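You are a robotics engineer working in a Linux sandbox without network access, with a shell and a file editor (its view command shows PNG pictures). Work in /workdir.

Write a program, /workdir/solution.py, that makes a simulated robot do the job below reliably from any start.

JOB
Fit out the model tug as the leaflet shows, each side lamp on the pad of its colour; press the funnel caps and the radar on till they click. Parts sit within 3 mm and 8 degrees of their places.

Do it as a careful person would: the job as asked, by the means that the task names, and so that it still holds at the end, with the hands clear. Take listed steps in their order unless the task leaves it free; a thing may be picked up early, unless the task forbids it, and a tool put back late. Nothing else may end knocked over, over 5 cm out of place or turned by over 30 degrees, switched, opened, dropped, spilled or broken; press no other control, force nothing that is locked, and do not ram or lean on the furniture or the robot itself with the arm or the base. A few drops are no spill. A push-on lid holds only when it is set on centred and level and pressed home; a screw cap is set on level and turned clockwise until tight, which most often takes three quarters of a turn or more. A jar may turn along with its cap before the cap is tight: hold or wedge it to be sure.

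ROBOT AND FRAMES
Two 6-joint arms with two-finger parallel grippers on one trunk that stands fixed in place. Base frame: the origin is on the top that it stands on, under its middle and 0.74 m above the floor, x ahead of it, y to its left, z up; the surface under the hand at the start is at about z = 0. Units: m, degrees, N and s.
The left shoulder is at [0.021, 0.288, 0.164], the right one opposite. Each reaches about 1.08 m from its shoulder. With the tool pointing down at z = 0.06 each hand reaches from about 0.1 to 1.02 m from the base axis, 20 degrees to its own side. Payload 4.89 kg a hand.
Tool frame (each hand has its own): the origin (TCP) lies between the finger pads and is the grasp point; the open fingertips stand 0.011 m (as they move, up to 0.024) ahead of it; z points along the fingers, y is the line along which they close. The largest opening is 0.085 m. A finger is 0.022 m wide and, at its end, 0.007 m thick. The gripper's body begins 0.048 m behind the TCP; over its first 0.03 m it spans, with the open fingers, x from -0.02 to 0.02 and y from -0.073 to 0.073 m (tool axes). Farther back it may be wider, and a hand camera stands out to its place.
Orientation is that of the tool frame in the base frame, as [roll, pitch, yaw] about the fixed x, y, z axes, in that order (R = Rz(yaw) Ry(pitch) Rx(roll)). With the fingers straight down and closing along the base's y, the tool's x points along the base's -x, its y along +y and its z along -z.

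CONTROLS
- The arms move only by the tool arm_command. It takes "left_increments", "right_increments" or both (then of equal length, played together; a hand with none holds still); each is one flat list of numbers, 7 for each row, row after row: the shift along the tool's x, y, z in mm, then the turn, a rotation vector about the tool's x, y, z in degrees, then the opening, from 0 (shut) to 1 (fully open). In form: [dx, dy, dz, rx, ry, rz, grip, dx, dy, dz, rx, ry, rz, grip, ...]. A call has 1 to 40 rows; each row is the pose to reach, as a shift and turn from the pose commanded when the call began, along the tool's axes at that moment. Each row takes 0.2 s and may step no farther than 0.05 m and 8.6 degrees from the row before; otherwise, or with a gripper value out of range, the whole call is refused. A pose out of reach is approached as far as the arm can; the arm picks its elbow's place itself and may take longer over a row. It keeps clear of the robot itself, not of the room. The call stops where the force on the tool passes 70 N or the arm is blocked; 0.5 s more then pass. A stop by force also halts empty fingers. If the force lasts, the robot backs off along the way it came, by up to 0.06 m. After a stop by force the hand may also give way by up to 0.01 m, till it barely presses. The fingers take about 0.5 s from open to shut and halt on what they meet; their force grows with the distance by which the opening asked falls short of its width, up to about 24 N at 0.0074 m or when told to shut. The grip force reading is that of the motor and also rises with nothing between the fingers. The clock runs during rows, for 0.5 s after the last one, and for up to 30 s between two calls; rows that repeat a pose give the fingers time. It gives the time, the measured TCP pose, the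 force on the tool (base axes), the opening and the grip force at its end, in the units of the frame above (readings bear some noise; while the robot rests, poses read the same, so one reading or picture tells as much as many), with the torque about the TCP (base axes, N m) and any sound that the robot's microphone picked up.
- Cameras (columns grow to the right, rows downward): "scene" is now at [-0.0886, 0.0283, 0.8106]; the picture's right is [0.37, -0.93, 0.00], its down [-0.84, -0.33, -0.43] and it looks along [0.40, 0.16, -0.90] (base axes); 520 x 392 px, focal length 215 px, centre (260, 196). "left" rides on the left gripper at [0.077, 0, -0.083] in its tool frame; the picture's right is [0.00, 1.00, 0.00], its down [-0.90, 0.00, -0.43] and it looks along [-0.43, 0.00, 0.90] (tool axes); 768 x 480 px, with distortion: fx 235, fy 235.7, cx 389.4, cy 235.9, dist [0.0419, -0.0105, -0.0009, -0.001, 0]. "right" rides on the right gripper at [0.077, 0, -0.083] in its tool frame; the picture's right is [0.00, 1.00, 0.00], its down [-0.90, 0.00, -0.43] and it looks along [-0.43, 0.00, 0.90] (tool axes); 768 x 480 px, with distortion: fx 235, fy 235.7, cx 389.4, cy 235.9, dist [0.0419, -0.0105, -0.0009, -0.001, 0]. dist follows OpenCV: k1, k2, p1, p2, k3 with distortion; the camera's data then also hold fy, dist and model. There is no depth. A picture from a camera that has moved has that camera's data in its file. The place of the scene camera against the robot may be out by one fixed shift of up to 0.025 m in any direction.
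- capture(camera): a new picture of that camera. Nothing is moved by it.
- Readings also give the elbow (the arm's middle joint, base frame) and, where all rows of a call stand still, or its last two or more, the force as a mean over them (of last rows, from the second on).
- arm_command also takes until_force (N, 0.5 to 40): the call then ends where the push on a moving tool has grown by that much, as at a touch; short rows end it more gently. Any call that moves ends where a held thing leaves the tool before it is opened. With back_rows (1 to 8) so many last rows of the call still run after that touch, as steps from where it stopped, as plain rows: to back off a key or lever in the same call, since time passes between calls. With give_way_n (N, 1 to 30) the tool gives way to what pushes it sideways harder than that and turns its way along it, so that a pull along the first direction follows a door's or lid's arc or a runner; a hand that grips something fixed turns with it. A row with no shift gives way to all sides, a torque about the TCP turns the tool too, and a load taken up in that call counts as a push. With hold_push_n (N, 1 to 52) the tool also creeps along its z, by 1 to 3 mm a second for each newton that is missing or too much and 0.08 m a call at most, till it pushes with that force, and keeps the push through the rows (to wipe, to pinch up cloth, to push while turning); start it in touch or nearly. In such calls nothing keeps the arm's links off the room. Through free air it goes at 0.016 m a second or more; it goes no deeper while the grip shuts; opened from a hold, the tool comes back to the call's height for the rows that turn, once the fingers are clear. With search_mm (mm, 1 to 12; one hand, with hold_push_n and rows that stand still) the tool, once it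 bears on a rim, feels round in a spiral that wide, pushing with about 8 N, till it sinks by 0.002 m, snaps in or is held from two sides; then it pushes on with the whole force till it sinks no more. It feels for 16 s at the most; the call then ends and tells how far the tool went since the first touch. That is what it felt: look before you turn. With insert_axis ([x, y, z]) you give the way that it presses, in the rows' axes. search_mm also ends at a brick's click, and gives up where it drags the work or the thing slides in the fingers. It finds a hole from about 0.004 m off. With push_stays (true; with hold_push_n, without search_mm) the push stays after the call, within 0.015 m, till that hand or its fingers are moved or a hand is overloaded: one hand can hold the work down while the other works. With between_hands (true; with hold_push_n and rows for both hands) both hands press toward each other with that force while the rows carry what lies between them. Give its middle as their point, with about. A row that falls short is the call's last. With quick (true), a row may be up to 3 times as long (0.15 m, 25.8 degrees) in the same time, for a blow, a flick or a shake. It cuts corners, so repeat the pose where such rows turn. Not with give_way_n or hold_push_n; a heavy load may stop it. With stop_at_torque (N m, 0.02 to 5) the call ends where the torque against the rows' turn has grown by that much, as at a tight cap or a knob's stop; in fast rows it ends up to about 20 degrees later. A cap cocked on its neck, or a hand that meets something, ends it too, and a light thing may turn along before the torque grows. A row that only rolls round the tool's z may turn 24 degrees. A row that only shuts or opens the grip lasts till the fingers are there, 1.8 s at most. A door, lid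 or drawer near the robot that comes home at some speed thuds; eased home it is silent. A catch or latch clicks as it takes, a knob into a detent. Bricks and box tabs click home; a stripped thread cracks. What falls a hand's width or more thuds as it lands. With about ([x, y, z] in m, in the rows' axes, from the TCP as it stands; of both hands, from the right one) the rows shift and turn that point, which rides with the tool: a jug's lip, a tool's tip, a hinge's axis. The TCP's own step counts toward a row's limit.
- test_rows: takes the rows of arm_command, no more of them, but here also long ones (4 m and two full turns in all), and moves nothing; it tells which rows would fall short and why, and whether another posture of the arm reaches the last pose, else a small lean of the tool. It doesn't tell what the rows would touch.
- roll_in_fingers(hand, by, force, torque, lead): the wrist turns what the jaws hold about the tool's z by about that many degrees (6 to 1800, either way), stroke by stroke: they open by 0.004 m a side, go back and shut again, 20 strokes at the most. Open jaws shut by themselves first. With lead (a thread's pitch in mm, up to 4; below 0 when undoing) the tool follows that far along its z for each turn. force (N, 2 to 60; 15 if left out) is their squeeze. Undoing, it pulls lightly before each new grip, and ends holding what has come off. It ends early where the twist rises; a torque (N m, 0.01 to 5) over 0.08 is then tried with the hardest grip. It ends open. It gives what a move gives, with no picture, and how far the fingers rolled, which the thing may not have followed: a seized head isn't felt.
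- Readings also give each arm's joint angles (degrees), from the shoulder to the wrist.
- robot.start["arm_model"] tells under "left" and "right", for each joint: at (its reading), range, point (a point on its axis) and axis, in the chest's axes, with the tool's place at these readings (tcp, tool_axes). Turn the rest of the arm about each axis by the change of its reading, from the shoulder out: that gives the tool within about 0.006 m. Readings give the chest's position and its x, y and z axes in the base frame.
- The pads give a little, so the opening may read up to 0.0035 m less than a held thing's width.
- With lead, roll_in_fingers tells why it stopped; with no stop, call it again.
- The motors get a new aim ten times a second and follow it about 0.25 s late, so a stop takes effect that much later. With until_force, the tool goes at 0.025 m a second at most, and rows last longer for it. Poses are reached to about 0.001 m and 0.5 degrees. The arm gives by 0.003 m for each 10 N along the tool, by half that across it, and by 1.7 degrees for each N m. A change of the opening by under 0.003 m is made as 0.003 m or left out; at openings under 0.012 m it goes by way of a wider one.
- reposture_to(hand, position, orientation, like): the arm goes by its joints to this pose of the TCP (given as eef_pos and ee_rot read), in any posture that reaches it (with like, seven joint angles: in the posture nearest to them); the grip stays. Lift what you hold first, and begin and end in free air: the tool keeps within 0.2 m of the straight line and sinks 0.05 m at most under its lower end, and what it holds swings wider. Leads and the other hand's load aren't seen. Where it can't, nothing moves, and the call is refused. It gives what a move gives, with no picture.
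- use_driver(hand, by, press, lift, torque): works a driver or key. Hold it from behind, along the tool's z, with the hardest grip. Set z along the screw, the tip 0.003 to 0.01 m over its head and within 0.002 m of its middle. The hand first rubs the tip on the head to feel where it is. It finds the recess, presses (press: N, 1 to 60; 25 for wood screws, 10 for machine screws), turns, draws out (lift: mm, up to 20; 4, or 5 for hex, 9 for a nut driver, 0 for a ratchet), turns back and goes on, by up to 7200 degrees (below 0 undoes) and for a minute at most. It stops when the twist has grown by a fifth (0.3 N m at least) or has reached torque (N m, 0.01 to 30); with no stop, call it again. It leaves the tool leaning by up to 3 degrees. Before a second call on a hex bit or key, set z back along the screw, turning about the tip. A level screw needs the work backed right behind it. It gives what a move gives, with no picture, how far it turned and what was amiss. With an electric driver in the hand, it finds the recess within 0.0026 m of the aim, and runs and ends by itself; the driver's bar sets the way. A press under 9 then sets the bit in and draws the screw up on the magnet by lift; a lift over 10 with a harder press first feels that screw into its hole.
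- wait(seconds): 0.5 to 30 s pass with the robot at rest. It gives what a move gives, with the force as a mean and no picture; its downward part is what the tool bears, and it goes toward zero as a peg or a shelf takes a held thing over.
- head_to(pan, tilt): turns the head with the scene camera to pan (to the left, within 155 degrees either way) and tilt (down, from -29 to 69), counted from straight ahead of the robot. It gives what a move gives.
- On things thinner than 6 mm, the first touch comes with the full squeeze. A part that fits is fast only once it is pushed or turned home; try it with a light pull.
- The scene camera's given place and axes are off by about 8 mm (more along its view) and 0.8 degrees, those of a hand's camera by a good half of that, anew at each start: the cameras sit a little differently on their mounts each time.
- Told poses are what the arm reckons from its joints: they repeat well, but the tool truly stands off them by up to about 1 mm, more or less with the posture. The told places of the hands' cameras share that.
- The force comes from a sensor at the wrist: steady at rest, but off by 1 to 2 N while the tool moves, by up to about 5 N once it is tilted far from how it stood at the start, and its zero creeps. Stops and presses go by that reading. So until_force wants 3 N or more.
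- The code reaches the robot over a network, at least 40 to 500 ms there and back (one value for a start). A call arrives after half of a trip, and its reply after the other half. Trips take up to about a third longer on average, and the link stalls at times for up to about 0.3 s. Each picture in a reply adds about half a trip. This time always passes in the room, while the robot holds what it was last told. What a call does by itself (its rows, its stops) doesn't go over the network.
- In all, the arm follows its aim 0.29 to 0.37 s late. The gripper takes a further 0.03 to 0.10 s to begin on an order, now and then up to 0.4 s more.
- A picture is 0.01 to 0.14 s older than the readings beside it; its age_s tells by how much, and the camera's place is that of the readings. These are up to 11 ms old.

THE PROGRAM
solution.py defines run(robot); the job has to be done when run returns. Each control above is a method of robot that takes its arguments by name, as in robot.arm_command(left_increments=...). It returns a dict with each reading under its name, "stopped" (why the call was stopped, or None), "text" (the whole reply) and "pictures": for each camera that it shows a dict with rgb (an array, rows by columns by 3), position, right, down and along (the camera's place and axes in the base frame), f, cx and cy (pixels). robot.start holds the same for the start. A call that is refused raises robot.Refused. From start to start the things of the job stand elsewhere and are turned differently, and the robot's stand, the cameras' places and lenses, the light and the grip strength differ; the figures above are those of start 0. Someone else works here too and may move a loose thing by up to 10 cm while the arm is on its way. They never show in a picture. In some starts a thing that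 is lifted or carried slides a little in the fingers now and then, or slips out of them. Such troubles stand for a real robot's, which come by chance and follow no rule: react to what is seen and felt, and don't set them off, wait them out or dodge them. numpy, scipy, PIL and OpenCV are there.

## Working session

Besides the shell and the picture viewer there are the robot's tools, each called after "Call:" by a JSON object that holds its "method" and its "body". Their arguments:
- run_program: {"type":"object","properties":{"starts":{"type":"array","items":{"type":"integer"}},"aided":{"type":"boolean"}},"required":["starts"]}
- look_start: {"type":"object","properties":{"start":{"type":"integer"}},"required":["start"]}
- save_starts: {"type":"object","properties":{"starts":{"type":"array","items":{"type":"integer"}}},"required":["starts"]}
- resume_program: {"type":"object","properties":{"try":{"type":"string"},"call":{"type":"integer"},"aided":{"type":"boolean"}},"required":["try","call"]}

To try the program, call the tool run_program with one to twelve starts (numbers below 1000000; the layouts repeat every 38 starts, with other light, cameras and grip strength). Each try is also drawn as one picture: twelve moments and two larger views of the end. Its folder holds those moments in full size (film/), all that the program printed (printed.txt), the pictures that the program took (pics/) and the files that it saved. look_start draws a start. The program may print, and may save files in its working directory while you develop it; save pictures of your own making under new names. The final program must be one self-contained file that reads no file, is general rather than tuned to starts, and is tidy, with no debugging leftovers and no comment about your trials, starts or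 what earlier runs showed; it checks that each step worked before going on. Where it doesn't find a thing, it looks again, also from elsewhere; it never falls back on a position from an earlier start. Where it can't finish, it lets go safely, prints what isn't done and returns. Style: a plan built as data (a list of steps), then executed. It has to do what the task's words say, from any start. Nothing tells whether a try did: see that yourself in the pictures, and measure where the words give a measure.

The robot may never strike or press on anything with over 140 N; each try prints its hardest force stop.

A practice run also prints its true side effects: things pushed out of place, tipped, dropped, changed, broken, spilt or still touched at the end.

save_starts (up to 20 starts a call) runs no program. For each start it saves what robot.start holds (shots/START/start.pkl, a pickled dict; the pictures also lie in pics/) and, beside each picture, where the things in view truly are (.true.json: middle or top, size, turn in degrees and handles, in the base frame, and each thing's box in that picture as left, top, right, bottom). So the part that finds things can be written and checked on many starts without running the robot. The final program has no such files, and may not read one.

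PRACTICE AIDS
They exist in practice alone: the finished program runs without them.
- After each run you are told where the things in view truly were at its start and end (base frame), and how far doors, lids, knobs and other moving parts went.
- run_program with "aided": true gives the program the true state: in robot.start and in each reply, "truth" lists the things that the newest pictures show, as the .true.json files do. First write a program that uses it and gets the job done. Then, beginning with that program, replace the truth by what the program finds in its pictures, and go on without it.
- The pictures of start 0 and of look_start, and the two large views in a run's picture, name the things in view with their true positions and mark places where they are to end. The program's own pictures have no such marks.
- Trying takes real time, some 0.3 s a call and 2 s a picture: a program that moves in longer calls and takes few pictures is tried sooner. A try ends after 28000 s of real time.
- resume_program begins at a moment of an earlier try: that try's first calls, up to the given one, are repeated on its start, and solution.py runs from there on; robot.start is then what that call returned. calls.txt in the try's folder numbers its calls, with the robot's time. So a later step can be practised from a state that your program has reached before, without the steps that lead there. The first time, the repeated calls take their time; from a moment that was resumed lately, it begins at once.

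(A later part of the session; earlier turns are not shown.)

```bash
cd /workdir; cat src/i_moves.py src/j_plan.py
```

```text
# ---------------------------------------------------------------- choosing grasps

@dataclass(frozen=True)
class Grip:
    """Pads that close along the part's y, turned by one of the yaws, on a point, and reach past it by depth; in mm.

    They stay above the floor, a height in the part's frame."""
    yaws: tuple
    width: float
    point: tuple
    depth: float
    penalty: float = 0
    floor: float = 0


def by_pegs(top, *places):
    return [Grip(ANY, 6, (x, y, top + 5.5), 4, 2 + np.hypot(x, y) / 20, top + 0.5) for x, y in places]


ANY, ACROSS, ALONG = tuple(range(0, 360, 15)), (0, 180), (90, 270)
GRIPS = {
    "bollard": [Grip(ANY, 15.8, (0, 0, 18), 14)],
    "capstan": [Grip(ANY, 22, (0, 0, 22), 16)],
    "work boat": [Grip(ALONG, 24, (0, y, 9), 7, abs(y) / 10) for y in (0, 10, -10, 19, -19)],
    "winch": [Grip(ACROSS, 42, (0, 0, 7), 5), Grip(ALONG, 28, (0, 0, 7), 5)],
    "deckhouse": [Grip(ACROSS, 58, (x, 0, 16), 12, abs(x) / 25) for x in (0, 25, -25)],
    "funnel": [Grip(ANY, 22, (0, 0, 24), 12)],
    "wheelhouse": [Grip(ACROSS, 46, (-2, 0, 16), 12), Grip(ALONG, 49, (0.5, 0, 16), 12, 0.5)],
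    "funnel cap": [Grip(ANY, 22.8, (0, 0, 7), 5.5)],
    "roof": [Grip(ACROSS, 58, (-2, 0, 7), 5.5), Grip(ALONG, 62, (1, 0, 7), 5.5, 0.5)],
    "searchlight": [Grip(ACROSS, 14, (0, 0, 17), 12), Grip(ALONG, 14, (0, 0, 17), 12, 1)],
    "red lamp": [Grip(ANY, 12.8, (0, 0, 11), 7)],
    "green lamp": [Grip(ANY, 12.8, (0, 0, 11), 7)],
    "mast": [Grip(ANY, 17.3, (0, 0, 9), 6), Grip(ANY, 18.2, (0, 0, 53.5), 9, 2)],
    "radar": [Grip(ACROSS, 37.6, (0, 0, 16.5), 10), Grip(ALONG, 16, (0, 0, 7), 5.5, 0.5)],
}
# Grips that serve only to fetch a part out of a corner.
PEG_GRIPS = {"deckhouse": by_pegs(27.8, (16, 0), (42, 0), (-38, 15), (-38, -15)), "wheelhouse": by_pegs(29.8, (12, 0), (-12, 0)),
             "roof": by_pegs(11.8, (21, 0), (-19, 0), (0, 21), (0, -21))}
LET_GO, TIP_ROOM = 0.007, 0.0011
TIGHT = 4  # a move that costs more than this has little room
# Leans of the tool against a part's axis, to fit it and to stand it up.
FITTING, RIGHTING = (0, 12, -12, 25, -25), (-35, -28, -20, 33, 40, 47, 55, 62, 70)


@dataclass(frozen=True)
class Move:
    """How a hand takes a part, by which way it comes and leaves, and where it sets the part down."""
    hand: str
    part: Body
    tool: np.ndarray  # in the part's frame
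    width: float
    opening: float = WIDEST
    way: np.ndarray = None
    goal: np.ndarray = None
    final: bool = False
    cost: float = 0


def cheapest(options, *stages):
    """The lowest total cost among (cost, option) pairs and its option. Each stage adds to the cost and fills the option in."""
    heap = sorted((cost, k, 0, option) for k, (cost, option) in enumerate(options) if cost < np.inf)
    while heap:
        cost, k, done, option = heapq.heappop(heap)
        if done == len(stages):
            return cost + 0.1 * done, option
        extra, option = stages[done](option)
        if extra < np.inf:
            heapq.heappush(heap, (cost + extra - 0.1, k, done + 1, option))
    return np.inf, None


def standoff(part, T):
    """How far from a part at the pose T a hand stops to look, with its fingers clear of it."""
    return max(0.055, np.ptp(apply(T, part.shape.corners)[:, 2]) + 0.02)


def corridor(T, way):
    return [shifted(T, way * share) for share in (0, 0.2, 0.5, 1)]


def at_rest(shape, rotation):
    """The pose in which a shape, so turned, rests on the origin."""
    return pose(-rotation @ shape.centre * (1, 1, 0) - UP * (shape.corners @ rotation[2]).min(), rotation)


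def finger_corners(*openings):
    return np.vstack([hand_boxes(round(opening, 3))[2][:FINGER_CORNERS] for opening in openings])


def pinch(points):
    """Where pads, their tips at z = 0, meet these points: middle, width and how askew; None if they would slide off."""
    wide, inner = (points[(np.abs(points[:, 0]) < 0.0105 - margin) & (points[:, 2] < -margin)] for margin in (0, 0.002))
    if len(inner) < 10 or max(wide[:, 1].max() - inner[:, 1].max(), inner[:, 1].min() - wide[:, 1].min()) > 0.0008:
        return None
    low, high = wide[:, 1].min(), wide[:, 1].max()
    one, other = (wide[np.abs(wide[:, 1] - side) < 0.0005][:, ::2] for side in (low, high))
    return ((low + high) / 2, high - low, cKDTree(one).query(other)[0].min() / (high - low)) if 0.008 < high - low < 0.075 else None


class Planner:
    def __init__(self, world, active, refused):
        self.world, self.active, self.refused = world, active, refused
        self.spaces = {hand: Space(world, side) for hand, side in SIDES.items()}
        self.grounds = [world.ground(aboard) for aboard in (False, True)]

    def posture_cost(self, hand, T):
        """More for a leaning tool, a wound wrist or a stretched arm; infinite out of reach and where a move went wrong before."""
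        q = joints_for(T, SIDES[hand])
        if q is None or any(hand == name and distance(T, other) < 0.015 and twist(T, other) < 10 for name, other in self.refused):
            return np.inf
        return ((180 - tilt(T)) / 50) ** 2 + (q[5] / 220) ** 4 + max(0, 1 - q[2] / 70)

    def heights(self, part, points):
        """How far sets of points are above the ground on which the part lies."""
        return (points[..., 2] - self.grounds[bool(part.centre[2] > ABOARD)](points)).min(axis=-1)

    def grasps(self, part, grips, leans):
        """(cost, tool in the part's frame, width) for these grips, each as deep as the floor allows."""
        level = heading(part.pose[2, :3])
        for grip in grips:
            width, depths, yaws = grip.width * MM, np.arange(grip.depth, 2.9, -0.5), np.add(grip.yaws, level * (part.name in ROUND))
            if tilt(part.pose) > 45:
                yaws = [yaw for yaw in (level, level + 180) if np.abs(wrap(yaws - yaw)).min() < 20]
            for yaw, lean in itertools.product(yaws, leans):
                centred = tool_down(np.array(grip.point) * MM, yaw, lean)
                asides = (0,) if lean == 0 else (0, 4, -4, 7.5, -7.5) if grip.floor else (0, 4, -4)
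                for aside in asides if (part.pose @ centred)[2, 2] < -0.3 else ():
                    shifts = np.c_[np.full(len(depths), aside), 0 * depths, depths - fingertip_z(width) / MM] * MM
                    corners = apply(centred, finger_corners(width) + shifts[:, None])
                    free = np.minimum(corners[..., 2].min(axis=1) - grip.floor * MM, self.heights(part, apply(part.pose, corners))) > TIP_ROOM
                    if free.any():
                        cost = grip.penalty + 0.05 * abs(aside) + 4 * (1 / depths[free.argmax()] - 1 / grip.depth)
                        yield cost, centred @ pose(shifts[free.argmax()]), width

    def pinches(self, part):
        """(cost, tool in the part's frame, width) for any pinch from above that will hold, for a part that none of its grips can take."""
        surface, reach = np.r_[part.shape.skin[:, :3], part.shape.edges[:, :3]], min(0.7 * part.shape.radius, 0.016)
        yaws = np.add(ANY, heading(self.world.mat.pose[:3, 0]))
        for yaw, lean, roll, aside in itertools.product(yaws, (0, 20, -20, 38), (0, 14, -14), np.linspace(-reach, reach, 7)):
            centred = tool_down(part.centre, yaw, lean, roll) @ pose((aside, 0, 0))
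            points = apply(inverse(centred) @ part.pose, surface)
            points = points[np.abs(points[:, 0]) < 0.011]
            for depth in np.arange(0.008, points[:, 2].min(initial=0) + 0.003, -0.0012):
                if contact := pinch(points - (0, 0, depth)):
                    middle, width, askew = contact
                    T = centred @ pose((0, middle, depth - fingertip_z(width)))
                    if askew < 0.3 and self.heights(part, apply(T, finger_corners(width, width + 0.01))) > TIP_ROOM:
                        yield 4 * askew + np.hypot(aside, middle) / reach - 100 * depth, inverse(part.pose) @ T, width
                        break

    def move(self, part, grasps, goals, level=None):
        """The cheapest move with one of the grasps to one of the (cost, pose) goals, or None. Level is that of a seat."""
        foot, settings = apply(part.pose, part.shape.corners)[:, 2].min(), {}
        occupied, vacated = ({hand: Space(self.world, side, *state) for hand, side in SIDES.items()}
                             for state in ((None, foot if foot > 0.03 else None), (part, level)))

        def taking(move):
            T = part.pose @ move.tool
            ways = standoff(part, part.pose) * unit(np.array([UP - T[:3, 1] * T[2, 1], -T[:3, 2]]))
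            choices = itertools.product(np.minimum(move.width + np.array([0.018, 0.01]), WIDEST), ways)
            return cheapest([(0.1 * k, replace(move, opening=opening, way=way)) for k, (opening, way) in enumerate(choices)],
                            lambda choice: (occupied[choice.hand].cost(corridor(T, choice.way), choice.opening), choice))

        def setting(move):
            def clearance(T):
                return vacated[move.hand].cost(corridor(T, UP * standoff(part, T @ inverse(move.tool))), move.width + LET_GO), T

            spun = part.name in ROUND and tilt(goals[0][1]) < 45
            tool = turn("z", -heading(move.tool[:3, 1])) @ move.tool if spun else move.tool
            key = move.hand, move.width, tuple(tool.round(5).ravel())
            if key not in settings:
                settings[key] = cheapest([(cost + self.posture_cost(move.hand, goal @ tool), goal @ tool) for cost, goal in goals], clearance)
            cost, end = settings[key]
            return cost, None if end is None else replace(move, goal=end @ inverse(move.tool), final=level is not None)

        def leaving(move):
            space, held = vacated[move.hand], Body(part.name, part.shape, inverse(move.tool), rides=True)
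            return 0 if space.route(shifted(part.pose @ move.tool, move.way), space.middle, move.opening, held) else np.inf, move

        total, move = cheapest([(cost + self.posture_cost(hand, part.pose @ tool) + 0.3 * (hand != self.active), Move(hand, part, tool, width))
                                for cost, tool, width in grasps for hand in SIDES], taking, setting, leaving)
        return move and replace(move, cost=total)

    def free_places(self, part):
        """(cost, pose) for some spots on the mat with room all round, the roomiest and nearest, at the turns that fit."""
        spots = apply(self.world.mat.pose, [T[:3, 3] for T in grid(range(-100, 101, 20), range(-340, 341, 20), (MAT_HEIGHT / MM,))])
        space, halves = Space(self.world, 1, part), np.ptp(part.shape.corners, axis=0) * (0.5, 0.5, 2)
        room = np.minimum(cKDTree(space.points[:, :2]).query(spots[:, :2])[0], space.room_gaps(spots) - 0.03) - halves[:2].min()
        costs = 0.04 / np.maximum(room, 0.001) + 2 * np.linalg.norm(spots - part.centre, axis=1) + 5 * spots[:, 1] ** 2
        chosen = []
        for k in np.argsort(costs):
            if all(np.linalg.norm(spots[k] - other) > 0.05 for _, other in chosen):
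                chosen.append((costs[k], spots[k]))
        places = [(cost - chosen[0][0], pose(spot, rot("z", spin))) for cost, spot in chosen[:10] for spin in ANY[::2]]
        gaps = [box_gap(apply(inverse(T), space.points), part.shape.centre, halves) for _, T in places]
        return [(cost + 2 * (1 - gap / FAR), T) for (cost, T), gap in zip(places, gaps)
                if gap > 0.006 and self.world.off_mat(apply(T, part.shape.corners)).max() < 0]

    def onto(self, part, seat):
        """The move of a standing part straight to its seat."""
        spins = ANY if part.name in ROUND else ACROSS if part.name in TWO_WAY else (0,)
        grasps = self.grasps(part, GRIPS[part.name], FITTING) if tilt(part.pose) < 45 else []
        return self.move(part, grasps, [(0, seat @ turn("z", spin)) for spin in spins], seat[2, 3])

    def stand_up(self, part):
        """The move that stands the part upright on a free spot."""
        grips = GRIPS[part.name] + PEG_GRIPS.get(part.name, [])
        return self.move(part, self.grasps(part, grips, FITTING + RIGHTING), self.free_places(part))

    def unload(self, hand, tool, held):
        """Where a hand can set down what it holds: standing if it is held so, else as it hangs."""
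        part, space = replace(held, pose=tool @ held.pose), self.spaces[hand]
        resting = np.eye(4) if tilt(part.pose) < 45 else at_rest(part.shape, part.pose[:3, :3])
        goals = [(cost + self.posture_cost(hand, T @ resting @ inverse(held.pose)), T @ resting) for cost, T in self.free_places(part)]
        return cheapest(goals, lambda goal: (min(9, space.cost(corridor(goal @ inverse(held.pose), 0.05 * UP), WIDEST / 2)), goal))[1]

    def shift(self, part):
        """The move that brings the part to a free spot, standing or lying level, and turned so that a hand can go on from there."""
        axis, standing = part.pose[:3, 2], tilt(part.pose) < 45
        flat = rot("z", 180 - heading(axis)) @ part.pose[:3, :3]
        resting = at_rest(part.shape, np.eye(3) if standing else turn_onto(flat[:, 2], np.array([-1.0, 0, 0])) @ flat)
        next_grasp = tool_down((0, 0, 0.025), 0, 0 if standing else -28)
        goals = [(cost + min(self.posture_cost(hand, place @ next_grasp) + space.cost([place @ next_grasp], 0.04)
                             for hand, space in self.spaces.items()), place @ resting) for cost, place in self.free_places(part)]
        return self.move(part, self.pinches(part), goals)

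    def press(self, part, top):
        """The hand and the tool pose with which shut fingertips touch the top of a fitted part."""
        options = []
        for hand, yaw, lean in itertools.product(SIDES, ANY, FITTING):
            attitude = part.pose[:3, :3] @ tool_down((0, 0, 0), yaw, lean)[:3, :3]
            T = pose(top - attitude @ (0.008 * np.tanh(-10 * part.pose[:3, 2] @ attitude[:, 0]), 0, fingertip_z(0)), attitude)
            options.append((self.posture_cost(hand, T) + abs(lean) / 12 + 0.5 * (hand != self.active), (hand, T)))
        spaces = {hand: Space(self.world, side, part) for hand, side in SIDES.items()}
        return cheapest(options, lambda option: (min(9, spaces[option[0]].cost(corridor(option[1], 0.04 * UP), 0)), option))[1]

    def rescue(self, due):
        """The move that fetches out a part which the growing tug would shut in before its turn, or None."""
        for part, planning in itertools.product(self.world.loose, (Planner.stand_up, Planner.shift)):
            if part.name != due and not part.can_wait:
                later = planning(Planner(self.world.at_turn_of(part), self.active, []), part)
                now = None if later and later.cost < TIGHT else planning(self, part)
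                if now and (later is None or now.cost < later.cost - 1.5):
                    return now
                part.can_wait = later is not None
        return None

    def next_move(self, parts, seat):
        """The next move toward getting one of these like parts onto the seat, be it only to clear a neighbour away; or None."""
        parts = sorted(parts, key=lambda part: tilt(part.pose) / 30 - SIDES.get(self.active, 0) * part.centre[1])
        neighbours = [other for other in self.world.loose if other not in parts and
                      any(np.linalg.norm(other.centre - part.centre) < other.shape.radius + part.shape.radius + 0.04 for part in parts)]
        moves = itertools.chain((self.onto(part, seat) for part in parts),
                                *(map(planning, group) for group in (parts, neighbours) for planning in (self.stand_up, self.shift)))
        return next(filter(None, moves), None)


# ---------------------------------------------------------------- the plan

@dataclass(frozen=True)
class Step:
    """A part, the seat of its foot in the hull's frame (mm), whether it has to click, and the colour of its pad."""
    part: str
    seat: tuple
    click: bool = False
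    pad: str = None

    @property
    def place(self):
        return pose(np.array(self.seat) * MM)


# In the leaflet's order.
PLAN = [
    Step("bollard", (-148, 22, 66)), Step("bollard", (-148, -22, 66)),
    Step("bollard", (108, 27, 66)), Step("bollard", (108, -27, 66)), Step("capstan", (140, 0, 66)),
    Step("work boat", (-112, 0, 66)), Step("winch", (-66, 0, 66)),
    Step("deckhouse", (22, 0, 66)),
    Step("funnel", (-16, 15, 93.8)), Step("funnel", (-16, -15, 93.8)), Step("wheelhouse", (51, 0, 93.8)),
    Step("funnel cap", (-16, 15, 133.5), click=True), Step("funnel cap", (-16, -15, 133.5), click=True), Step("roof", (51, 0, 123.6)),
    Step("searchlight", (72, 0, 135.4)),
    Step("green lamp", (51, -21, 135.5), pad="green"), Step("red lamp", (51, 21, 135.5), pad="red"),
    Step("mast", (32, 0, 135.4)),
    Step("radar", (32, 0, 190.4), click=True),
]
```

```bash
cd /workdir; cat src/e_vision.py src/f_search.py
```

```text
# ---------------------------------------------------------------- pictures

@dataclass(eq=False)
class Body:
    """A shape at a pose: in the base frame, or in the tool frame while it rides with a hand.

    Its mark tells how well it matched the pictures in which it was found. One that isn't sure needs a close look."""
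    name: str
    shape: Shape
    pose: np.ndarray
    rides: bool = False
    mark: float = 0
    sure: bool = False
    clicked: bool = False
    can_wait: bool = False
    views: list = field(default_factory=list)

    @property
    def centre(self):
        return apply(self.pose, self.shape.centre)


class Camera:
    """A hand's camera, with its pose in the tool frame; its pictures are straightened to those of a pinhole."""

    def __init__(self, picture, tool):
        self.middle, self.size = np.array([picture["cx"], picture["cy"]], np.float32), np.array(picture["rgb"].shape[1::-1])
        self.focus = np.float32(1.045 * picture["f"])
        told, wanted = (np.array([[fx, 0, picture["cx"]], [0, fy, picture["cy"]], [0, 0, 1]])
                        for fx, fy in ((picture["f"], picture["fy"]), (self.focus, self.focus)))
        self.maps = cv2.initUndistortRectifyMap(told, np.array(picture["dist"]), None, wanted, tuple(self.size), cv2.CV_32FC1)
        self.pose = rigid(inverse(tool) @ pose(picture["position"], np.c_[picture["right"], picture["down"], picture["along"]]))

    def straighten(self, rgb):
        """The picture without distortion, a little smoothed, in sixteenths of a colour level."""
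        straight = cv2.remap(rgb.astype(np.float32), *self.maps, cv2.INTER_CUBIC, borderMode=cv2.BORDER_REPLICATE)
        return np.int16(16 * cv2.GaussianBlur(straight, (0, 0), 0.6))

    def project(self, points):
        return points[..., :2] * (self.focus / np.maximum(points[..., 2:], 0.001)) + self.middle

    def frames(self, pixels, margin=4):
        return np.all((pixels > margin) & (pixels < self.size - 1 - margin), axis=-1)


class View:
    """A picture of a hand's camera, with the pose of that hand and the bodies that rode with it."""

    def __init__(self, image, camera, tool, riders):
        self.image, self.camera, self.tool, self.riders = image, camera, tool, riders

    @property
    def pose(self):
        return self.tool @ self.camera.pose

    def seen(self, body):
        """The body's pose in the camera's frame."""
        return inverse(self.camera.pose if body.rides else self.pose) @ body.pose

    def hidden(self, points, bodies):
        """Which of these points of the camera's frame lie behind one of the bodies."""
        hidden, sight = np.zeros(len(points), bool), unit(points)
        for body in [*self.riders, *bodies]:
            T = self.seen(body)
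            centre = apply(T, body.shape.centre)
            near = np.flatnonzero(~hidden & (centre @ centre - (sight @ centre) ** 2 < body.shape.radius ** 2))
            if len(near):
                back = inverse(T)
                hidden[near] = body.shape.hides(apply(back, points[near]), back[:3, 3])
        return hidden

    def window(self, centre, radius, bodies):
        """The colour codes round a place, blanked where something stands before it."""
        point = apply(inverse(self.pose), centre)
        half = 1.2 * radius * self.camera.focus * np.linalg.norm(point) / max(point[2], 0.03) ** 2
        low, high = (np.clip(self.camera.project(point) + side * half, 2, self.camera.size - 2).astype(int) for side in (-1, 1))
        codes = np.full(self.image.shape[:2], UNSEEN, np.int32)
        if np.all(high > low):
            u, v = np.meshgrid(*(np.linspace(a, b, 48) for a, b in zip(low, high)))
            rays = unit(np.c_[(np.c_[u.ravel(), v.ravel()] - self.camera.middle) / self.camera.focus, np.ones(u.size)])
            hidden = self.hidden(rays * max(np.linalg.norm(point) - 0.5 * radius, 0.15 * (radius > 0.1)), bodies).reshape(u.shape)
            hidden = cv2.resize(cv2.dilate(hidden.astype(np.uint8), None), tuple(high - low), interpolation=cv2.INTER_NEAREST)
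            area = np.s_[low[1]:high[1], low[0]:high[0]]
            codes[area] = np.where(hidden, UNSEEN, colour_codes(self.image[area] / np.float32(16)))
        return codes

    def outline(self, body, bodies):
        """The body's edge samples in sight: points, pixels, outward directions, lengths in pixels, paints, and which are creases."""
        T, edges = self.seen(body), body.shape.edges
        sight = inverse(T)[:3, 3] - edges[:, :3]
        a, b = edges[:, 6:9], edges[:, 9:12]
        sees_a, sees_b = np.einsum("ij,ij->i", sight, a) > 0, np.einsum("ij,ij->i", sight, b) > 0
        crease = sees_a & sees_b & (np.einsum("ij,ij->i", a, b) < 0.8)
        rows = np.flatnonzero((sees_a != sees_b) | crease)
        points = apply(T, edges[rows, :3])
        framed = self.camera.frames(self.camera.project(points)) & (points[:, 2] > 0.02)
        rows = rows[framed][~self.hidden(points[framed], [body, *(other for other in bodies if other is not body)])]
        edges = edges[rows]
        pixels, ahead, outside = (self.camera.project(apply(T, edges[:, :3] + 0.1 * MM * step))
                                  for step in (0, edges[:, 3:6], edges[:, 6:9] + edges[:, 9:12]))
        along = (ahead - pixels) / (0.1 * MM)
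        across = unit(along[:, ::-1] * [1, -1])
        across *= np.where(np.einsum("ij,ij->i", across, outside - pixels) < 0, -1, 1)[:, None]
        return edges[:, :3], pixels, across, np.linalg.norm(along, axis=1) * edges[:, 12], edges[:, 13].astype(int), crease[rows]

    def find_edges(self, body, bodies, reach):
        """For the body's edge samples, the likeliest step in colour within reach pixels: points, pixels, directions, weights, most weight."""
        points, pixels, across, lengths, paints, crease = self.outline(body, bodies)
        if len(points) == 0:
            return points, pixels, across, lengths, 0
        steps = np.arange(-np.ceil(2 * reach) - 4, np.ceil(2 * reach) + 5) / 2
        where = (pixels[:, None] + steps[:, None] * across[:, None]).astype(np.float32)
        colours = np.maximum(cv2.remap(self.image, where, None, cv2.INTER_CUBIC, borderMode=cv2.BORDER_REPLICATE), 0) / np.float32(16)
        contrast = np.linalg.norm(colours[:, 2:] - colours[:, :-2], axis=2)
        before, peak, after = contrast[:, 2:-4], contrast[:, 3:-3], contrast[:, 4:-2]
        likeness = likeness_table()[paints[:, None], colour_codes(colours)]
        inside, outside = likeness[:, 1:-7], likeness[:, 7:-1]
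        fitting = np.where(crease[:, None], 0.6 * np.minimum(inside, outside) + 0.1, (inside + 0.05) / (inside + 0.7 * outside + 0.25))
        strength = fitting * peak ** 2 / (peak ** 2 + 20 + 0.3 * colours[:, 4:-4].mean(axis=2)) * (peak >= before) * (peak >= after)
        merit = strength * peak ** 0.3 * np.exp(-1.5 * (steps[4:-4] / reach) ** 2)
        best = np.arange(len(points)), merit.argmax(axis=1)
        summit = (before - after)[best] / np.minimum((before - 2 * peak + after)[best], -1e-6)
        offset = steps[4:-4][best[1]] + 0.25 * np.clip(summit, -1, 1)
        return points, pixels + offset[:, None] * across, across, strength[best] * np.minimum(lengths, 3), np.minimum(lengths, 3).sum()


# ---------------------------------------------------------------- fitting shapes to edges

class Unknown:
    """A rigid move of some bodies, or of a camera on its mount, about a frame; slack is its spread in mm and degrees."""

    def __init__(self, movers, frame, slack):
        self.movers = movers
        self.frame = self.start = rigid(frame)
        self.slack = np.r_[np.array(slack[:3]) * MM, np.radians(slack[3:])]

    @property
    def moved(self):
        change = inverse(self.start) @ self.frame
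        return np.r_[change[:3, 3], rotvec(change[:3, :3])]

    def move_to(self, frame):
        change, self.frame = frame @ inverse(self.frame), frame
        for mover in self.movers:
            mover.pose = rigid(change @ mover.pose)

    def influence(self, view, body, points, gradients):
        """How the six parts of the move change residuals with these gradients at these points of the camera's frame."""
        if view.camera in self.movers:
            frame, sign = inverse(view.camera.pose) @ self.frame, -1
        elif body in self.movers:
            frame, sign = inverse(view.camera.pose if body.rides else view.pose) @ self.frame, 1
        else:
            return np.zeros((len(points), 6))
        gradients = sign * gradients @ frame[:3, :3]
        return np.c_[gradients, np.cross(apply(inverse(frame), points), gradients)]


def fit(unknowns, sightings, bodies, reaches=(4, 2.5, 1.5), weigh=None):
    """Makes the unknown moves that lay the edges of each (view, body) on its picture's. Returns the share of edges found."""
    slack = np.concatenate([unknown.slack for unknown in unknowns])
    for reach in reaches:
        matches = [(view, body, *view.find_edges(body, bodies, reach)) for view, body in sightings]
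        for tolerance in reach * np.array([0.6, 0.4, 0.3]):
            H = np.diag(1 / slack ** 2)
            g = np.concatenate([unknown.moved for unknown in unknowns]) / slack ** 2
            found = 0
            for view, body, local, pixels, across, weights, _ in matches:
                points = apply(view.seen(body), local)
                errors = np.einsum("ij,ij->i", view.camera.project(points) - pixels, across)
                gradients = across * view.camera.focus / points[:, 2:]
                gradients = np.c_[gradients, -np.einsum("ij,ij->i", gradients, points[:, :2]) / points[:, 2]]
                J = np.hstack([unknown.influence(view, body, points, gradients) for unknown in unknowns])
                weights = weights / (1 + (errors / tolerance) ** 2) ** 2
                found += weights.sum()
                if weigh:
                    weights = weights * weigh(body, local)
                H, g = H + J.T @ (J * weights[:, None]), g + J.T @ (errors * weights)
            for unknown, step in zip(unknowns, np.linalg.solve(H, -g).reshape(-1, 6)):
                unknown.move_to(unknown.frame @ pose(step[:3], from_rotvec(step[3:])))
    return found / (sum(match[-1] for match in matches) + 10)


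def fit_from(offsets, unknown, sightings, bodies, reaches):
    """Fits from each of these offsets of the unknown's frame and keeps the best. Returns its share of edges found."""
    first, options = unknown.frame, []
    for offset in offsets:
        unknown.start = first @ offset
        unknown.move_to(unknown.start)
        options.append((fit([unknown], sightings, bodies, reaches), unknown.frame))
    share, unknown.start = max(options, key=lambda option: option[0])
    unknown.move_to(unknown.start)
    return share


def grid(xs=(0,), ys=(0,), zs=(0,)):
    return [pose(np.array(shift) * MM) for shift in itertools.product(xs, ys, zs)]


def aim_at_pads(views, opening):
    """Moves a camera on its mount till it sees its own pads where they are. Returns that sighting."""
    camera, pads = views[0].camera, Body("pads", pads_shape(opening), np.eye(4), rides=True)
    mean = View(np.int16(sum(view.image / np.float32(len(views)) for view in views)), camera, np.eye(4), [])
    grey = ndimage.gaussian_filter(mean.image.mean(axis=2), 1)
    patches = ndimage.label(grey < 0.6 * np.median(grey[-40:, 100:200]) + 0.4 * np.median(grey[:len(grey) // 2]))[0]
    rows, columns = np.nonzero(np.isin(patches, patches[-1][patches[-1] > 0]))
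    aside = (columns - camera.middle[0]) / camera.focus
    tips = np.array([(columns[half & (rows == rows[half].min() + 1)].mean(), rows[half].min())
                     for half in (np.abs(aside - 0.5 * side) < 0.5 for side in (-1, 1))])
    between_tips = np.r_[tips.mean(axis=0) - camera.middle, camera.focus] * (opening + 0.002) / np.ptp(tips[:, 0])
    camera.pose = shifted(camera.pose, (0.009, 0, fingertip_z(opening)) - apply(camera.pose, between_tips))
    unknown = Unknown([camera], pose(camera.pose[:3, 3]), (3, 3, 3, 0.1, 0.1, 0.1))
    fit_from(grid((-2, 0, 2), (0,), (-4, -2, 0, 2, 4)), unknown, [(mean, pads)], [], (6, 3, 2))
    return mean, pads


# ---------------------------------------------------------------- searching for a shape by its colours

RANDOM = np.random.default_rng(0)


def agreement(shape, rotations, positions, windows):
    """For each pose, up to 1: how far the pictures show the shape's paints inside its outline and not just outside."""
    skin, shell, _ = shape.probes
    points = np.c_[np.r_[skin[:, :3], shell[:, :3]], np.ones(len(skin) + len(shell), np.float32)].T
    total = 0
    for view, codes in windows:
        back = inverse(view.pose)
        R, t = np.float32(back[:3, :3] @ rotations), np.float32(apply(back, positions))
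        local = (np.concatenate([R, t[:, :, None]], axis=2).reshape(-1, 4) @ points).reshape(len(R), 3, -1)
        scale = view.camera.focus / np.maximum(local[:, 2], 0.001)
        u, v = (np.clip(local[:, k] * scale + (view.camera.middle[k] + 0.5), 0, view.camera.size[k] - 1).astype(np.int32) for k in (0, 1))
        seen = codes[v, u]
        eye = -np.einsum("hji,hj->hi", R, t)
        facing, one, other = (eye @ normals.T - np.einsum("ij,ij->i", rows[:, :3], normals)
                              for rows, normals in ((skin, skin[:, 3:6]), (shell, shell[:, 6:9]), (shell, shell[:, 9:12])))
        inner, outer = np.maximum(facing, 0), (one * other < 0) * shell[:, 12]
        inside, outside = np.hsplit(shape_likeness(shape)[seen], [len(skin)])
        inside = np.maximum(0.4 * inside, likeness_table()[skin[:, 6].astype(int), seen[:, :len(skin)]])
        total = total + (inner * (inside - 0.5)).sum(axis=1) / (inner.sum(axis=1) + 1e-9)
        total = total - (outer * (outside - 0.5)).sum(axis=1) / (outer.sum(axis=1) + 1e-9)
    return total / len(windows)


def upright_turns(ups, yaws):
    """Rotations that bring each of these directions of a shape to the top and then turn it about the vertical."""
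    axes = np.cross(ups, UP) + [1e-9, 0, 0]
    tilts = Rotation.from_rotvec(unit(axes) * np.arccos(np.clip(unit(ups)[:, 2:], -1, 1)))
    return (Rotation.from_euler("z", np.reshape(yaws, (-1, 1)), degrees=True) * tilts).as_matrix()


def search(shape, spot, spread, windows, floor, ups, hinges=np.zeros((1, 3)), yaws=(-180, 180), count=1200):
    """Climbs from many resting poses round a spot, some tipped about one of the hinges, to those that agree best with the pictures."""
    feet = np.r_[shape.corners[ConvexHull(shape.corners).vertices][::1 + len(shape.corners) // 100], shape.skin[::1 + len(shape.skin) // 120, :3]]
    free = [hinges.any(), hinges.any(), 1]

    def rated(rotations, centres):
        positions = np.c_[centres, np.zeros(len(centres))] - rotations @ shape.centre
        points = feet @ rotations.transpose(0, 2, 1) + positions[:, None]
        positions[:, 2] += (floor(points) - points[..., 2]).max(axis=1)
        return agreement(shape, rotations, positions, windows), rotations, centres, positions

    picks = np.where(RANDOM.random(count) < 0.4, 0, RANDOM.integers(len(ups), size=count))
    tips = Rotation.from_rotvec(np.maximum(RANDOM.uniform(-0.5, 0.65, (count, 1)), 0) * RANDOM.choice(hinges, count)).as_matrix()
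    best = rated(tips @ upright_turns(ups[picks], RANDOM.uniform(*yaws, count)), spot[:2] + RANDOM.normal(0, spread, (count, 2)))
    for keep, step in ((48, 1), (32, 0.8), (24, 0.6), (16, 0.45), (12, 0.3), (10, 0.2), (8, 0.15), (8, 0.1)):
        ranks, standing = np.argsort(-best[0]), best[1][:, 2, 2] > 0.7
        order = np.union1d(ranks[standing[ranks]][:keep // 2], ranks[~standing[ranks]][:keep // 2 + 2])
        rotations, centres = (np.repeat(column[order], 12, axis=0) for column in best[1:3])
        size = step * RANDOM.random((len(centres), 1)) * (np.arange(len(centres)) % 12 > 0)[:, None]
        turns = RANDOM.normal(0, 0.5, (len(centres), 3)) * size * np.where(RANDOM.random(size.shape) < 0.5, free, UP)
        tried = rated(Rotation.from_rotvec(turns).as_matrix() @ rotations, centres + RANDOM.normal(0, 0.3 * shape.radius, centres.shape) * size)
        winners = tried[0].reshape(-1, 12).argmax(axis=1) + 12 * np.arange(len(order))
        best = [column[winners] for column in tried]
    return [(best[0][k], pose(best[3][k], best[1][k])) for k in np.argsort(-best[0])]


class Votes:
    """The colours that several pictures show just above each cell of the table."""
    CELL = 0.003

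    def __init__(self, views, floor, bodies, low=(0.0, -0.58), high=(0.62, 0.62)):
        x, y = np.meshgrid(*(np.arange(a, b, self.CELL) for a, b in zip(low, high)), indexing="ij")
        self.cells = np.stack([x, y, x], axis=-1)
        self.cells[..., 2] = floor(self.cells) + 0.011
        self.ballots, self.turnout = [], np.zeros(x.size, np.float32)
        for view in views:
            points = apply(inverse(view.pose), self.cells.reshape(-1, 3))
            pixels, ranges = view.camera.project(points), np.linalg.norm(points, axis=1)
            rows = np.flatnonzero(view.camera.frames(pixels) & (points[:, 2] > 0.05) & (ranges < 0.45))
            rows = rows[~view.hidden(points[rows], bodies)]
            u, v = np.rint(pixels[rows]).astype(int).T
            weights = np.float32((0.3 / np.maximum(ranges[rows], 0.2)) ** 3)
            self.ballots.append((rows, colour_codes(view.image[v, u] / 16), weights))
            self.turnout[rows] += weights

    def spots(self, shape):
        """The places where the shape's paints gather in a patch of about its size, likeliest first."""
        tally = np.zeros_like(self.turnout)
        for rows, codes, weights in self.ballots:
            tally[rows] += weights * shape_likeness(shape)[codes]
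        tally = (tally / (self.turnout + 0.1)).reshape(self.cells.shape[:2]) ** 2
        size = 0.3 * np.ptp(shape.corners[:, :2], axis=0).min() / self.CELL
        peaks = ndimage.gaussian_filter(tally, size) - 0.8 * ndimage.gaussian_filter(tally, 3 * size)
        tops = (peaks == ndimage.maximum_filter(peaks, int(2 * size) + 5)) & (peaks > 0.04)
        return list(self.cells[tops][np.argsort(-peaks[tops])])
```

```bash
cd /workdir; cat src/d_parts.py src/d_hand.py src/k_hand.py src/h_space.py
```

```text
# ---------------------------------------------------------------- the kit: origins at the foot, x toward the bow, z up

PEG_HEIGHT, MAT_HEIGHT, DECK_HEIGHT = 0.009, 0.008, 0.066


def pegs(z, height, places=((0, 0),)):
    return [Solid("peg", lathe([(3, 0), (3, height - 1.6), (1.8, height)], at=(x, y, z), facets=16)) for x, y in places]


def hull_shape():
    deck = np.array(both_sides([(-167.5, 21.5), (-160.7, 34.5), (-143.3, 44.7), (-115, 48), (-50, 51.5), (40, 51.5),
                                (82.5, 47.5), (115, 40.2), (143.8, 26.2), (160.6, 12.5), (167.5, 3)]))
    places = both_sides([(-148, 22), (-112, 16), (-66, 10), (108, 27)]) + [(-18, 0), (62, 0), (140, 0)]
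    return Shape([Solid("deck", prism(deck, 65.7, 66)), *pegs(66, 9, places),
                  Solid("slate", prism(deck * (1.024, 1.058), 58, 65.7) + prism(deck * (0.85, 0.6), 12, 13), plain=True),
                  Solid("black", box((-135, 135), (-45, 45), (0, 12)), plain=True)], 2.5)


def wheelhouse_shape():
    panes = [((-18.6, 23), (-6.4, 23)), ((-2.6, 23), (9.6, 23)), ((15.8, 21.2), (23.2, 13.8)), ((25, 9.8), (25, -9.8))]
    panes += [((a, -b), (c, -d)) for (a, b), (c, d) in panes[:3]]
    return Shape([Solid("cream", prism(both_sides([(-24, 23), (14, 23), (25, 12)]), 0, 29.8)), *pegs(29.8, 8, [(-12, 0), (12, 0)]),
                  *(Solid("black", prism([*pane, *np.array(pane) * 1.008], 15, 25.5)) for pane in panes)])


def boat_shape():
    hull = np.array(both_sides([(12, 15.5), (8.3, 26.3), (0, 33), (-8.3, 26.3), (-12, 15.5)]))
    return Shape([Solid("orange", prism(hull, 0, 15.7)), Solid("white", prism(hull - 1.7 * unit(hull * (1, 0.2)), 15.7, 17.8))])


def lamp_shape(colour):
    return Shape([Solid(colour, cylinder(12.8, 0, 16)), Solid("brass", lathe([(6.4, 16), (6.4, 17), (3, 20)]))], 1.2)


def pads_shape(opening):
    """The finger pads as their own camera sees them."""
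    y, tip = opening / 2 / MM, fingertip_z(opening) / MM + 0.1
    face = [(side * x, tip - z) for side in (-1, 1) for x, z in ((10.8, 37.2), (10.8, 4.1), (9.6, 1.2), (6.7, 0))]
    layers = [Solid(paint, [(x, side * (y + t), z) for x, z in face for t in span])
              for side in (-1, 1) for paint, span in (("black", (0, 1.6)), ("slate", (1.6, 6.8)))]
    return Shape(layers + [Solid("black", box((-11, 9), (side * (y + 0.5), side * (y + 8)), (tip - 42, tip - 20)), plain=True)
                           for side in (-1, 1)], 0.7)


SHAPES = {
    "mat": Shape([Solid("mat", box((-140, 140), (-390, 390), (0, 8)))], 6),
    "leaflet": Shape([Solid("white", [(x, y, z) for x, z in ((0, 4), (152, 268), (152.3, 267.8)) for y in (-210, 210)]),
                      Solid("slate", [(x, y, z) for x, z in ((-1, 0), (154, 266), (193, 0)) for y in (-208, 208)], plain=True)], 6),
    "head mount": Shape([Solid("slate", cylinder(108, 0, 35)), Solid("slate", cylinder(88, 35, 86)),
                         Solid("slate", box((-40, 75), (-29, 29), (86, 111)))], 3),
    "hull": hull_shape(),
    "deckhouse": Shape([Solid("white", prism(both_sides([(-59, 23), (-53, 29), (53, 29), (59, 23)]), 0, 27.8)),
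                        *pegs(27.8, 9, [(-38, 15), (-38, -15), (16, 0), (42, 0)])], 2),
    "roof": Shape([Solid("orange", prism(both_sides([(-30, 29), (14, 29), (32, 13)]), 0, 11.8)),
                   Solid("red", cylinder(14.6, 11.8, 12, at=(0, 21, 0))), Solid("green", cylinder(14.6, 11.8, 12, at=(0, -21, 0))),
                   *pegs(11.8, 9, [(-19, 0), (21, 0), (0, 21), (0, -21)])]),
    "wheelhouse": wheelhouse_shape(),
    "work boat": boat_shape(),
    "winch": Shape([Solid("slate", prism(both_sides([(-14, 19), (-12, 21), (12, 21), (14, 19)]), 0, 12.2)),
                    *(Solid("slate", box((-9.5, 9.5), (side * 15.2, side * 18.6), (12.2, 31.3))) for side in (-1, 1)),
                    Solid("rope", cylinder(15, -15.2, 15.2, at=(0, 0, 22.6), axis="y"))]),
    "funnel": Shape([Solid("yellow", cylinder(22, 0, 39.7)), Solid("red", cylinder(22.2, 25.8, 32.5)), *pegs(39.7, 8)]),
    "capstan": Shape([Solid("red", cylinder(17.6, 0, 17)), Solid("red", lathe([(7.8, 17), (11.1, 22.7), (6, 24.3), (0, 25)]))]),
    "mast": Shape([Solid("white", cylinder(17.3, 0, 15.3)), Solid("white", lathe([(5.8, 15.3), (4.7, 52)])),
                   Solid("white", cylinder(18.2, 52, 55)), *pegs(55, 7.5)]),
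    "radar": Shape([Solid("slate", cylinder(16, 0, 13)), Solid("blue", box((-3.8, 3.8), (-18.8, 18.8), (13, 20)))], 1.2),
    "funnel cap": Shape([Solid("black", cylinder(22.8, 0, 11.8)), Solid("black", cylinder(10, 11.8, 15.9))], 1.2),
    "searchlight": Shape([Solid("brass", cylinder(13.8, 0, 13.3)),
                          Solid("brass", lathe([(4.9, -6.4), (6.9, -3.2), (6.9, 6.4)], at=(0, 0, 19.6), axis="x")),
                          Solid("white", cylinder(12.2, 6.4, 6.9, at=(0, 0, 19.6), axis="x"))], 1.2),
    "bollard": Shape([Solid("black", cylinder(12.6, 0, 16)), Solid("black", lathe([(6.3, 16), (8, 18.5), (5.1, 19.5), (0, 20)]))], 1.2),
    "red lamp": lamp_shape("red"),
    "green lamp": lamp_shape("green"),
}


# ---------------------------------------------------------------- the hand, in its tool frame

PAD_WIDTH, PAD_LENGTH, WIDEST = 0.022, 0.0375, 0.085


def fingertip_z(opening):
    """How far the fingertips stand ahead of the TCP."""
    return np.sqrt(0.0575 ** 2 - (opening / 2 - 0.0057) ** 2) - 0.033


def link(half_width, *joints):
    """A bar of the finger linkage round its (y, z, radius) joints."""
    return [(x, y + r * np.cos(a), z + r * np.sin(a))
            for x in (-half_width, half_width) for y, z, r in joints for a in np.arange(0.5, 8) * np.pi / 4]


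@lru_cache(maxsize=None)
def hand_shape(opening):
    y, tip = opening / 2 / MM, fingertip_z(opening) / MM
    inner, outer = (y + 7.5, tip - 44.5), (y + 25.5, tip - 51)
    crank = np.arctan2(inner[1] + 77.5, inner[0] - 13.2) - 0.99
    knuckle = (30.6 + 31.7 * np.cos(crank), -83.5 + 31.7 * np.sin(crank))
    pad = [(s * x, tip - z) for s in (-1, 1) for x, z in ((11, 37.5), (11, 4), (9.8, 1.2), (7, 0))]
    finger = [("black", [(x, y + t, z) for x, z in pad for t in (0, 7.5)]),
              ("black", box((-7.5, 7.5), (y + 7, y + 13), (tip - 5, tip - 40)) + link(7.5, (*inner, 6), (*outer, 6.5))),
              ("black", link(19.5, (*inner, 6.5), (13.2, -77.5, 6.5))),
              ("black", link(13.5, (*outer, 6), (*knuckle, 6.5))),
              ("black", link(13.5, (*knuckle, 6.5), (30.6, -83.5, 8)))]
    solids = [Solid(paint, np.array(corners) * (1, side, 1)) for side in (-1, 1) for paint, corners in finger]
    body = [*box((-15, 15), (-20, 20), (-48, -50)), *box((-22, 22), (-30, 30), (-70, -90)), *cylinder(76, -150, -100, facets=12)]
    return Shape(solids + [Solid("black", body)], 3)


# ---------------------------------------------------------------- driving a hand

class Trouble(Exception):
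    """Something went otherwise than planned."""


class Obstructed(Trouble):
    """The hand can't go, or take hold, where it was meant to."""


class Failure(Trouble):
    """All that was tried for a part has come to nothing."""


class Hand:
    """One arm with its gripper and camera. Tool is its measured pose, aim the one last commanded."""

    def __init__(self, robot, name):
        self.robot, self.name, self.side = robot, name, SIDES[name]
        self.opening, self.held, self.clicked = WIDEST, None, False
        self.note(robot.start)
        self.aim, self.camera = self.tool, Camera(robot.start["pictures"][name], self.tool)

    def note(self, reply):
        position, angles, self.width = (reply[f"{self.name}_{key}"] for key in ("eef_pos", "ee_rot", "grip_width"))
        self.force = np.array(reply[f"{self.name}_contact_force"])  #dev
        self.tool = pose(position, Rotation.from_euler("xyz", angles, degrees=True).as_matrix())
        self.clicked |= any(line.startswith("heard") and ("snap" in line or "click" in line) for line in reply["text"].splitlines())

    def send(self, poses, **options):
        """One command, with a row for each tool pose. Returns why it was cut short, if it was."""
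        rows = [[*D[:3, 3] / MM, *np.degrees(rotvec(D[:3, :3])), self.opening / WIDEST] for D in inverse(self.aim) @ poses]
        try:
            reply = self.robot.arm_command(**{f"{self.name}_increments": np.ravel(rows).tolist()}, **options)
        except self.robot.Refused as refusal:
            raise Obstructed(f"a move was refused: {refusal}") from None
        self.note(reply)
        cut = reply["stopped"] or ("the arm fell short" if "out of reach" in reply["text"] else "")
        self.aim = self.tool if cut or "hold_push_n" in options else rigid(poses[-1])
        if "left the tool" in cut:
            raise Trouble("the part slipped out of the fingers")
        return cut

    def play(self, path):
        """Moves through tool poses in free air. If it is stopped, it goes a little way back."""
        way = [self.aim, *path]
        for first in range(0, len(path), 20):
            if cut := self.send(path[first:first + 20]):
                reached = int(np.argmin([distance(T, self.tool) + twist(T, self.tool) / 300 for T in way[:first + 21]]))
                for T in way[max(0, reached - 3):reached + 1][::-1]:
                    self.send(self.rows_to(T))
                raise Obstructed(cut)
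        if distance(self.tool, path[-1]) > 0.0025 or twist(self.tool, path[-1]) > 1.5:
            self.aim = self.tool
            self.send(self.rows_to(path[-1]) + path[-1:])

    def rows_to(self, goal, step=0.03):
        count = min(int(max(distance(self.aim, goal) / step, twist(self.aim, goal) / 6)) + 1, 39)
        return [between(self.aim, goal, (k + 1) / count) for k in range(count)]

    def line(self, goal, step=0.03):
        self.play(self.rows_to(goal, step) + [goal])

    def feel(self, goal, force, step=MM):
        """Moves straight toward a tool pose till the push has grown by this force. Returns whether it did."""
        cut = self.send(self.rows_to(goal, step), until_force=force)
        if cut and "as was asked" not in cut:
            raise Obstructed(cut)
        return bool(cut)

    def set_opening(self, opening):
        self.opening = min(opening, WIDEST)
        self.send([self.aim] * 2)

    def look(self):
        picture = self.robot.capture(camera=self.name)["pictures"][self.name]
        riders = [Body("hand", hand_shape(round(self.width, 3)), np.eye(4), rides=True), *filter(None, [self.held])]
        return View(self.camera.straighten(picture["rgb"]), self.camera, self.tool, riders)


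# ---------------------------------------------------------------- keeping clear

FAR, FINGER_CORNERS = 0.015, 48
SWINGS, HOUSING = np.arange(JOINT_LOW[0], JOINT_HIGH[0], 2), WRIST_OFFSET * np.array([1, 1.25, 1.5])
HEAD = [((0, 0, 0.11), (-0.11, 0, 0.8), 0.02), ((-0.09, 0, 0.78), (-0.09, 0, 0.85), 0.08)]  # post and housing: from, to, radius


@lru_cache(maxsize=None)
def hand_balls(opening):
    """The room that the robot's controller leaves round a hand, as balls (x, y, z, radius)."""
    y, tip = opening / 2, fingertip_z(opening)
    finger = np.array([(0, y + 0.004, tip - 0.008, 0.033), (0, y + 0.018, tip - 0.05, 0.042), (0, 0.045, -0.075, 0.045)])
    return np.r_[finger, finger * (1, -1, 1, 1), [(0.078, 0, -0.09, 0.028), (0, 0, -0.11, 0.068), (0, 0, -0.17, 0.068)]]


@lru_cache(maxsize=None)
def hand_boxes(opening):
    """Boxes round the half of the hand with y > 0, as centres and half sizes, and the corners of both halves."""
    y, tip = opening / 2 / MM, fingertip_z(opening) / MM
    spans = MM * np.array([
        [(-8.5, 8.5), (y, y + 7.5), (tip - 3, tip)], [(-11, 11), (y, y + 7.5), (tip - 38, tip - 2.5)],
        [(-7.5, 7.5), (y + 7, y + 13), (tip - 40, tip - 5)], [(-21, 21), (y + 1, y + 15), (-48, tip - 37)],
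        [(-15, 15), (y + 1, y + 35), (-48, tip - 43)], [(-15, 15), (y + 1, max(54, y + 35)), (-50, tip - 56)],
        [(-24, 24), (0, max(65, y + 35)), (-96, -46)], [(-64, 0), (0, 20), (-124, -76)],
        [(-42, 42), (0, 42), (-250, -96)], [(36, 108), (0, 18), (-134, -78)]])
    corners = np.vstack([np.array(box(*span)) * (1, side, 1) for span in spans for side in (1, -1)])
    return np.float32(spans.mean(axis=2)), np.float32(np.ptp(spans, axis=2) / 2), corners


def box_gap(points, centres, halves):
    outside = np.maximum(np.abs(points[:, None] - centres) - halves, 0)
    return np.sqrt(np.einsum("ijk,ijk->ij", outside, outside).min(initial=FAR ** 2))


def capsule_gap(balls, capsules):
    a, b, radii = (np.array(column, float) for column in zip(*capsules))
    offsets = balls[:, None, :3] - a
    along = np.clip((offsets * (b - a)).sum(axis=2) / ((b - a) ** 2).sum(axis=1), 0, 1)
    return (np.linalg.norm(offsets - along[..., None] * (b - a), axis=2) - radii - balls[:, 3:]).min()


def arm_capsules(joints):
    return [(a, b, 0.08) for a, b in zip([joints[0] * (1, 1, 0), *joints], joints)]


def sweep(A, B, side):
    """Tool poses, a row apart, along which the joints turn evenly from A to B; None if an end is out of reach."""
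    a, b = joints_for(A, side), joints_for(B, side)
    if a is None or b is None:
        return None
    fine = [forward(a + (b - a) * t, side) for t in np.linspace(0, 1, 9)]
    count = int(8 * max(max(distance(P, Q) / 0.04, twist(P, Q) / 7.5) for P, Q in zip(fine, fine[1:]))) + 1
    return [forward(a + (b - a) * (k + 1) / count, side) for k in range(count)] + [B]


class Space:
    """The room as it is known now, for one arm while the other is parked. The fingers may come close to what lies at a seat's level."""

    def __init__(self, world, side, without=None, level=None):
        self.world, self.side, self.middle = world, side, tool_down((0.38, 0.08 * side, 0.3))
        things = [apply(body.pose, body.shape.cloud) for body in world.bodies if body not in (world.leaflet, without)]
        self.points = np.float32(np.vstack([*things, apply(world.leaflet.pose, world.leaflet.shape.edges[:, :3])]))
        self.tree = cKDTree(self.points[::4])
        if level is not None:
            self.points[np.abs(self.points[:, 2] - level) < 0.007, 2] -= 0.007
        self.walls = world.mat.pose[:2, 3] + (0.36, 0.585)
        joints, tool = arm_frames(PARK_JOINTS)
        self.others = HEAD + arm_capsules(np.r_[joints, [tool[:3, 3]]] * (1, -side, 1))
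        # The shoulder's housing swings low over the table: the narrowest gap on the way to each angle of the first joint.
        angles = np.radians(SWINGS)[:, None]
        housing = np.stack(np.broadcast_arrays(BASE_XY[0] - HOUSING * np.sin(angles), side * (BASE_XY[1] - HOUSING * np.cos(angles)), SHOULDER_Z), -1)
        self.swing_gaps = np.minimum.accumulate(cKDTree(self.points[self.points[:, 2] > 0.06]).query(housing)[0].min(axis=1)[::-1])[::-1] - 0.088

    def room_gaps(self, points):
        """How far each point is from the walls and the leaflet."""
        leaflet = self.world.leaflet
        return np.min([-leaflet.shape.solids[1].depth(apply(inverse(leaflet.pose), points)) - 0.002,
                       self.walls[0] - points[:, 0], self.walls[1] - points[:, 1], points[:, 1] + 0.68], axis=0)

    def hand_gap(self, T, opening, held=None, grazing=False):
        """How far, up to FAR, the hand and what it holds are from the things. Grazing fingers may come close to the floor."""
        centres, halves, corners = hand_boxes(round(opening, 3))
        points = apply(np.float32(inverse(T)), self.points)
        points = points[(points[:, 2] < 0.11) & (np.abs(points[:, 1]) < 0.095) & (np.abs(points[:, 0]) < 0.125)]
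        near = points[points[:, 2] < 0.04]
        near[:, 1] = np.abs(near[:, 1])
        gap, corners = box_gap(near, centres, halves), apply(T, corners)
        if held:
            gap = min(gap, box_gap(apply(inverse(held.pose), points), held.shape.centre, np.ptp(held.shape.corners, axis=0) / 2))
            corners = np.r_[corners, apply(T @ held.pose, held.shape.corners)]
        heights = corners[:, 2] - self.world.floor(corners)
        heights[:FINGER_CORNERS] *= 10 if grazing else 1
        return min(gap, self.room_gaps(corners).min(), heights.min())

    def arm_gap(self, T, opening=WIDEST):
        """How far the arm is from the robot itself and from the room at this tool pose; -1 where it can't get there."""
        q = joints_for(T, self.side)
        if q is None:
            return -1
        joints = arm_frames(q)[0] * (1, self.side, 1)
        upper, fore, wrist = (np.c_[np.vstack([np.linspace(joints[k], joints[k + 1], count) for k, count in links]), np.full(size, radius)]
                              for links, size, radius in ((((1, 7), (2, 2)), 9, 0.06), (((3, 7),), 7, 0.055), (((4, 3), (5, 3)), 6, 0.065)))
        balls = hand_balls(round(opening, 3))
        hand, links = np.c_[apply(T, balls[:, :3]), balls[:, 3]], np.r_[upper, fore, wrist, [[*joints[2], 0.086]]]
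        room = np.min([self.room_gaps(links[:, :3]), self.tree.query(links[:, :3], distance_upper_bound=0.1)[0], links[:, 2]], axis=0)
        return min(capsule_gap(np.r_[hand, wrist], arm_capsules(joints)[:3]), capsule_gap(np.r_[hand, links], self.others),
                   (room - links[:, 3]).min() - 0.01, np.interp(q[0], SWINGS, self.swing_gaps))

    def cost(self, poses, opening):
        """What it costs to pass these tool poses: more for narrow gaps, infinite where the robot can't."""
        arm = hand = FAR
        for T in poses:
            arm = min(arm, self.arm_gap(T, opening))
            hand = min(hand, self.hand_gap(T, opening, grazing=True)) if arm > -0.008 else 0
            if hand < 0.0012:
                return np.inf
        return max(0, 1 - hand / 0.008) ** 2 * 3 + (1 - arm / FAR) ** 2

    def route(self, start, goal, opening, held):
        """The lowest clear way from one tool pose to another, or None."""
        hand = min(0.012, self.hand_gap(start, opening, held), self.hand_gap(goal, opening, held)) * 0.9
        arm = min(0.005, self.arm_gap(start, opening), self.arm_gap(goal, opening)) - 0.002
        heights = (0, 0.1, 0.13, 0.16, 0.2, 0.25, 0.32)[2 if distance(start, goal) > 0.06 else 0:]

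        def raised(T, height):
            choices = (shifted(T, UP * max(0, share * (height - T[2, 3]))) for share in (1, 0.7, 0.4))
            return next((choice for choice in choices if self.arm_gap(choice, opening) >= arm), T)

        for via, height in itertools.product(([], [self.middle]), heights):
            up, over = raised(start, height), raised(goal, height)
            corners = [start, up, *via, over, goal]
            legs = [sweep(A, B, self.side) for A, B in zip(corners, corners[1:]) if not np.allclose(A, B)]
            if None not in legs:
                path = [start, *itertools.chain(*legs)]
                probes = path[1:] + [between(A, B, 0.5) for A, B in zip(path, path[1:])]
                if all(self.hand_gap(T, opening, held) >= hand for T in probes) and all(self.arm_gap(T, opening) >= arm for T in path[1:]):
                    return path[1:] + [goal]
        return None
```

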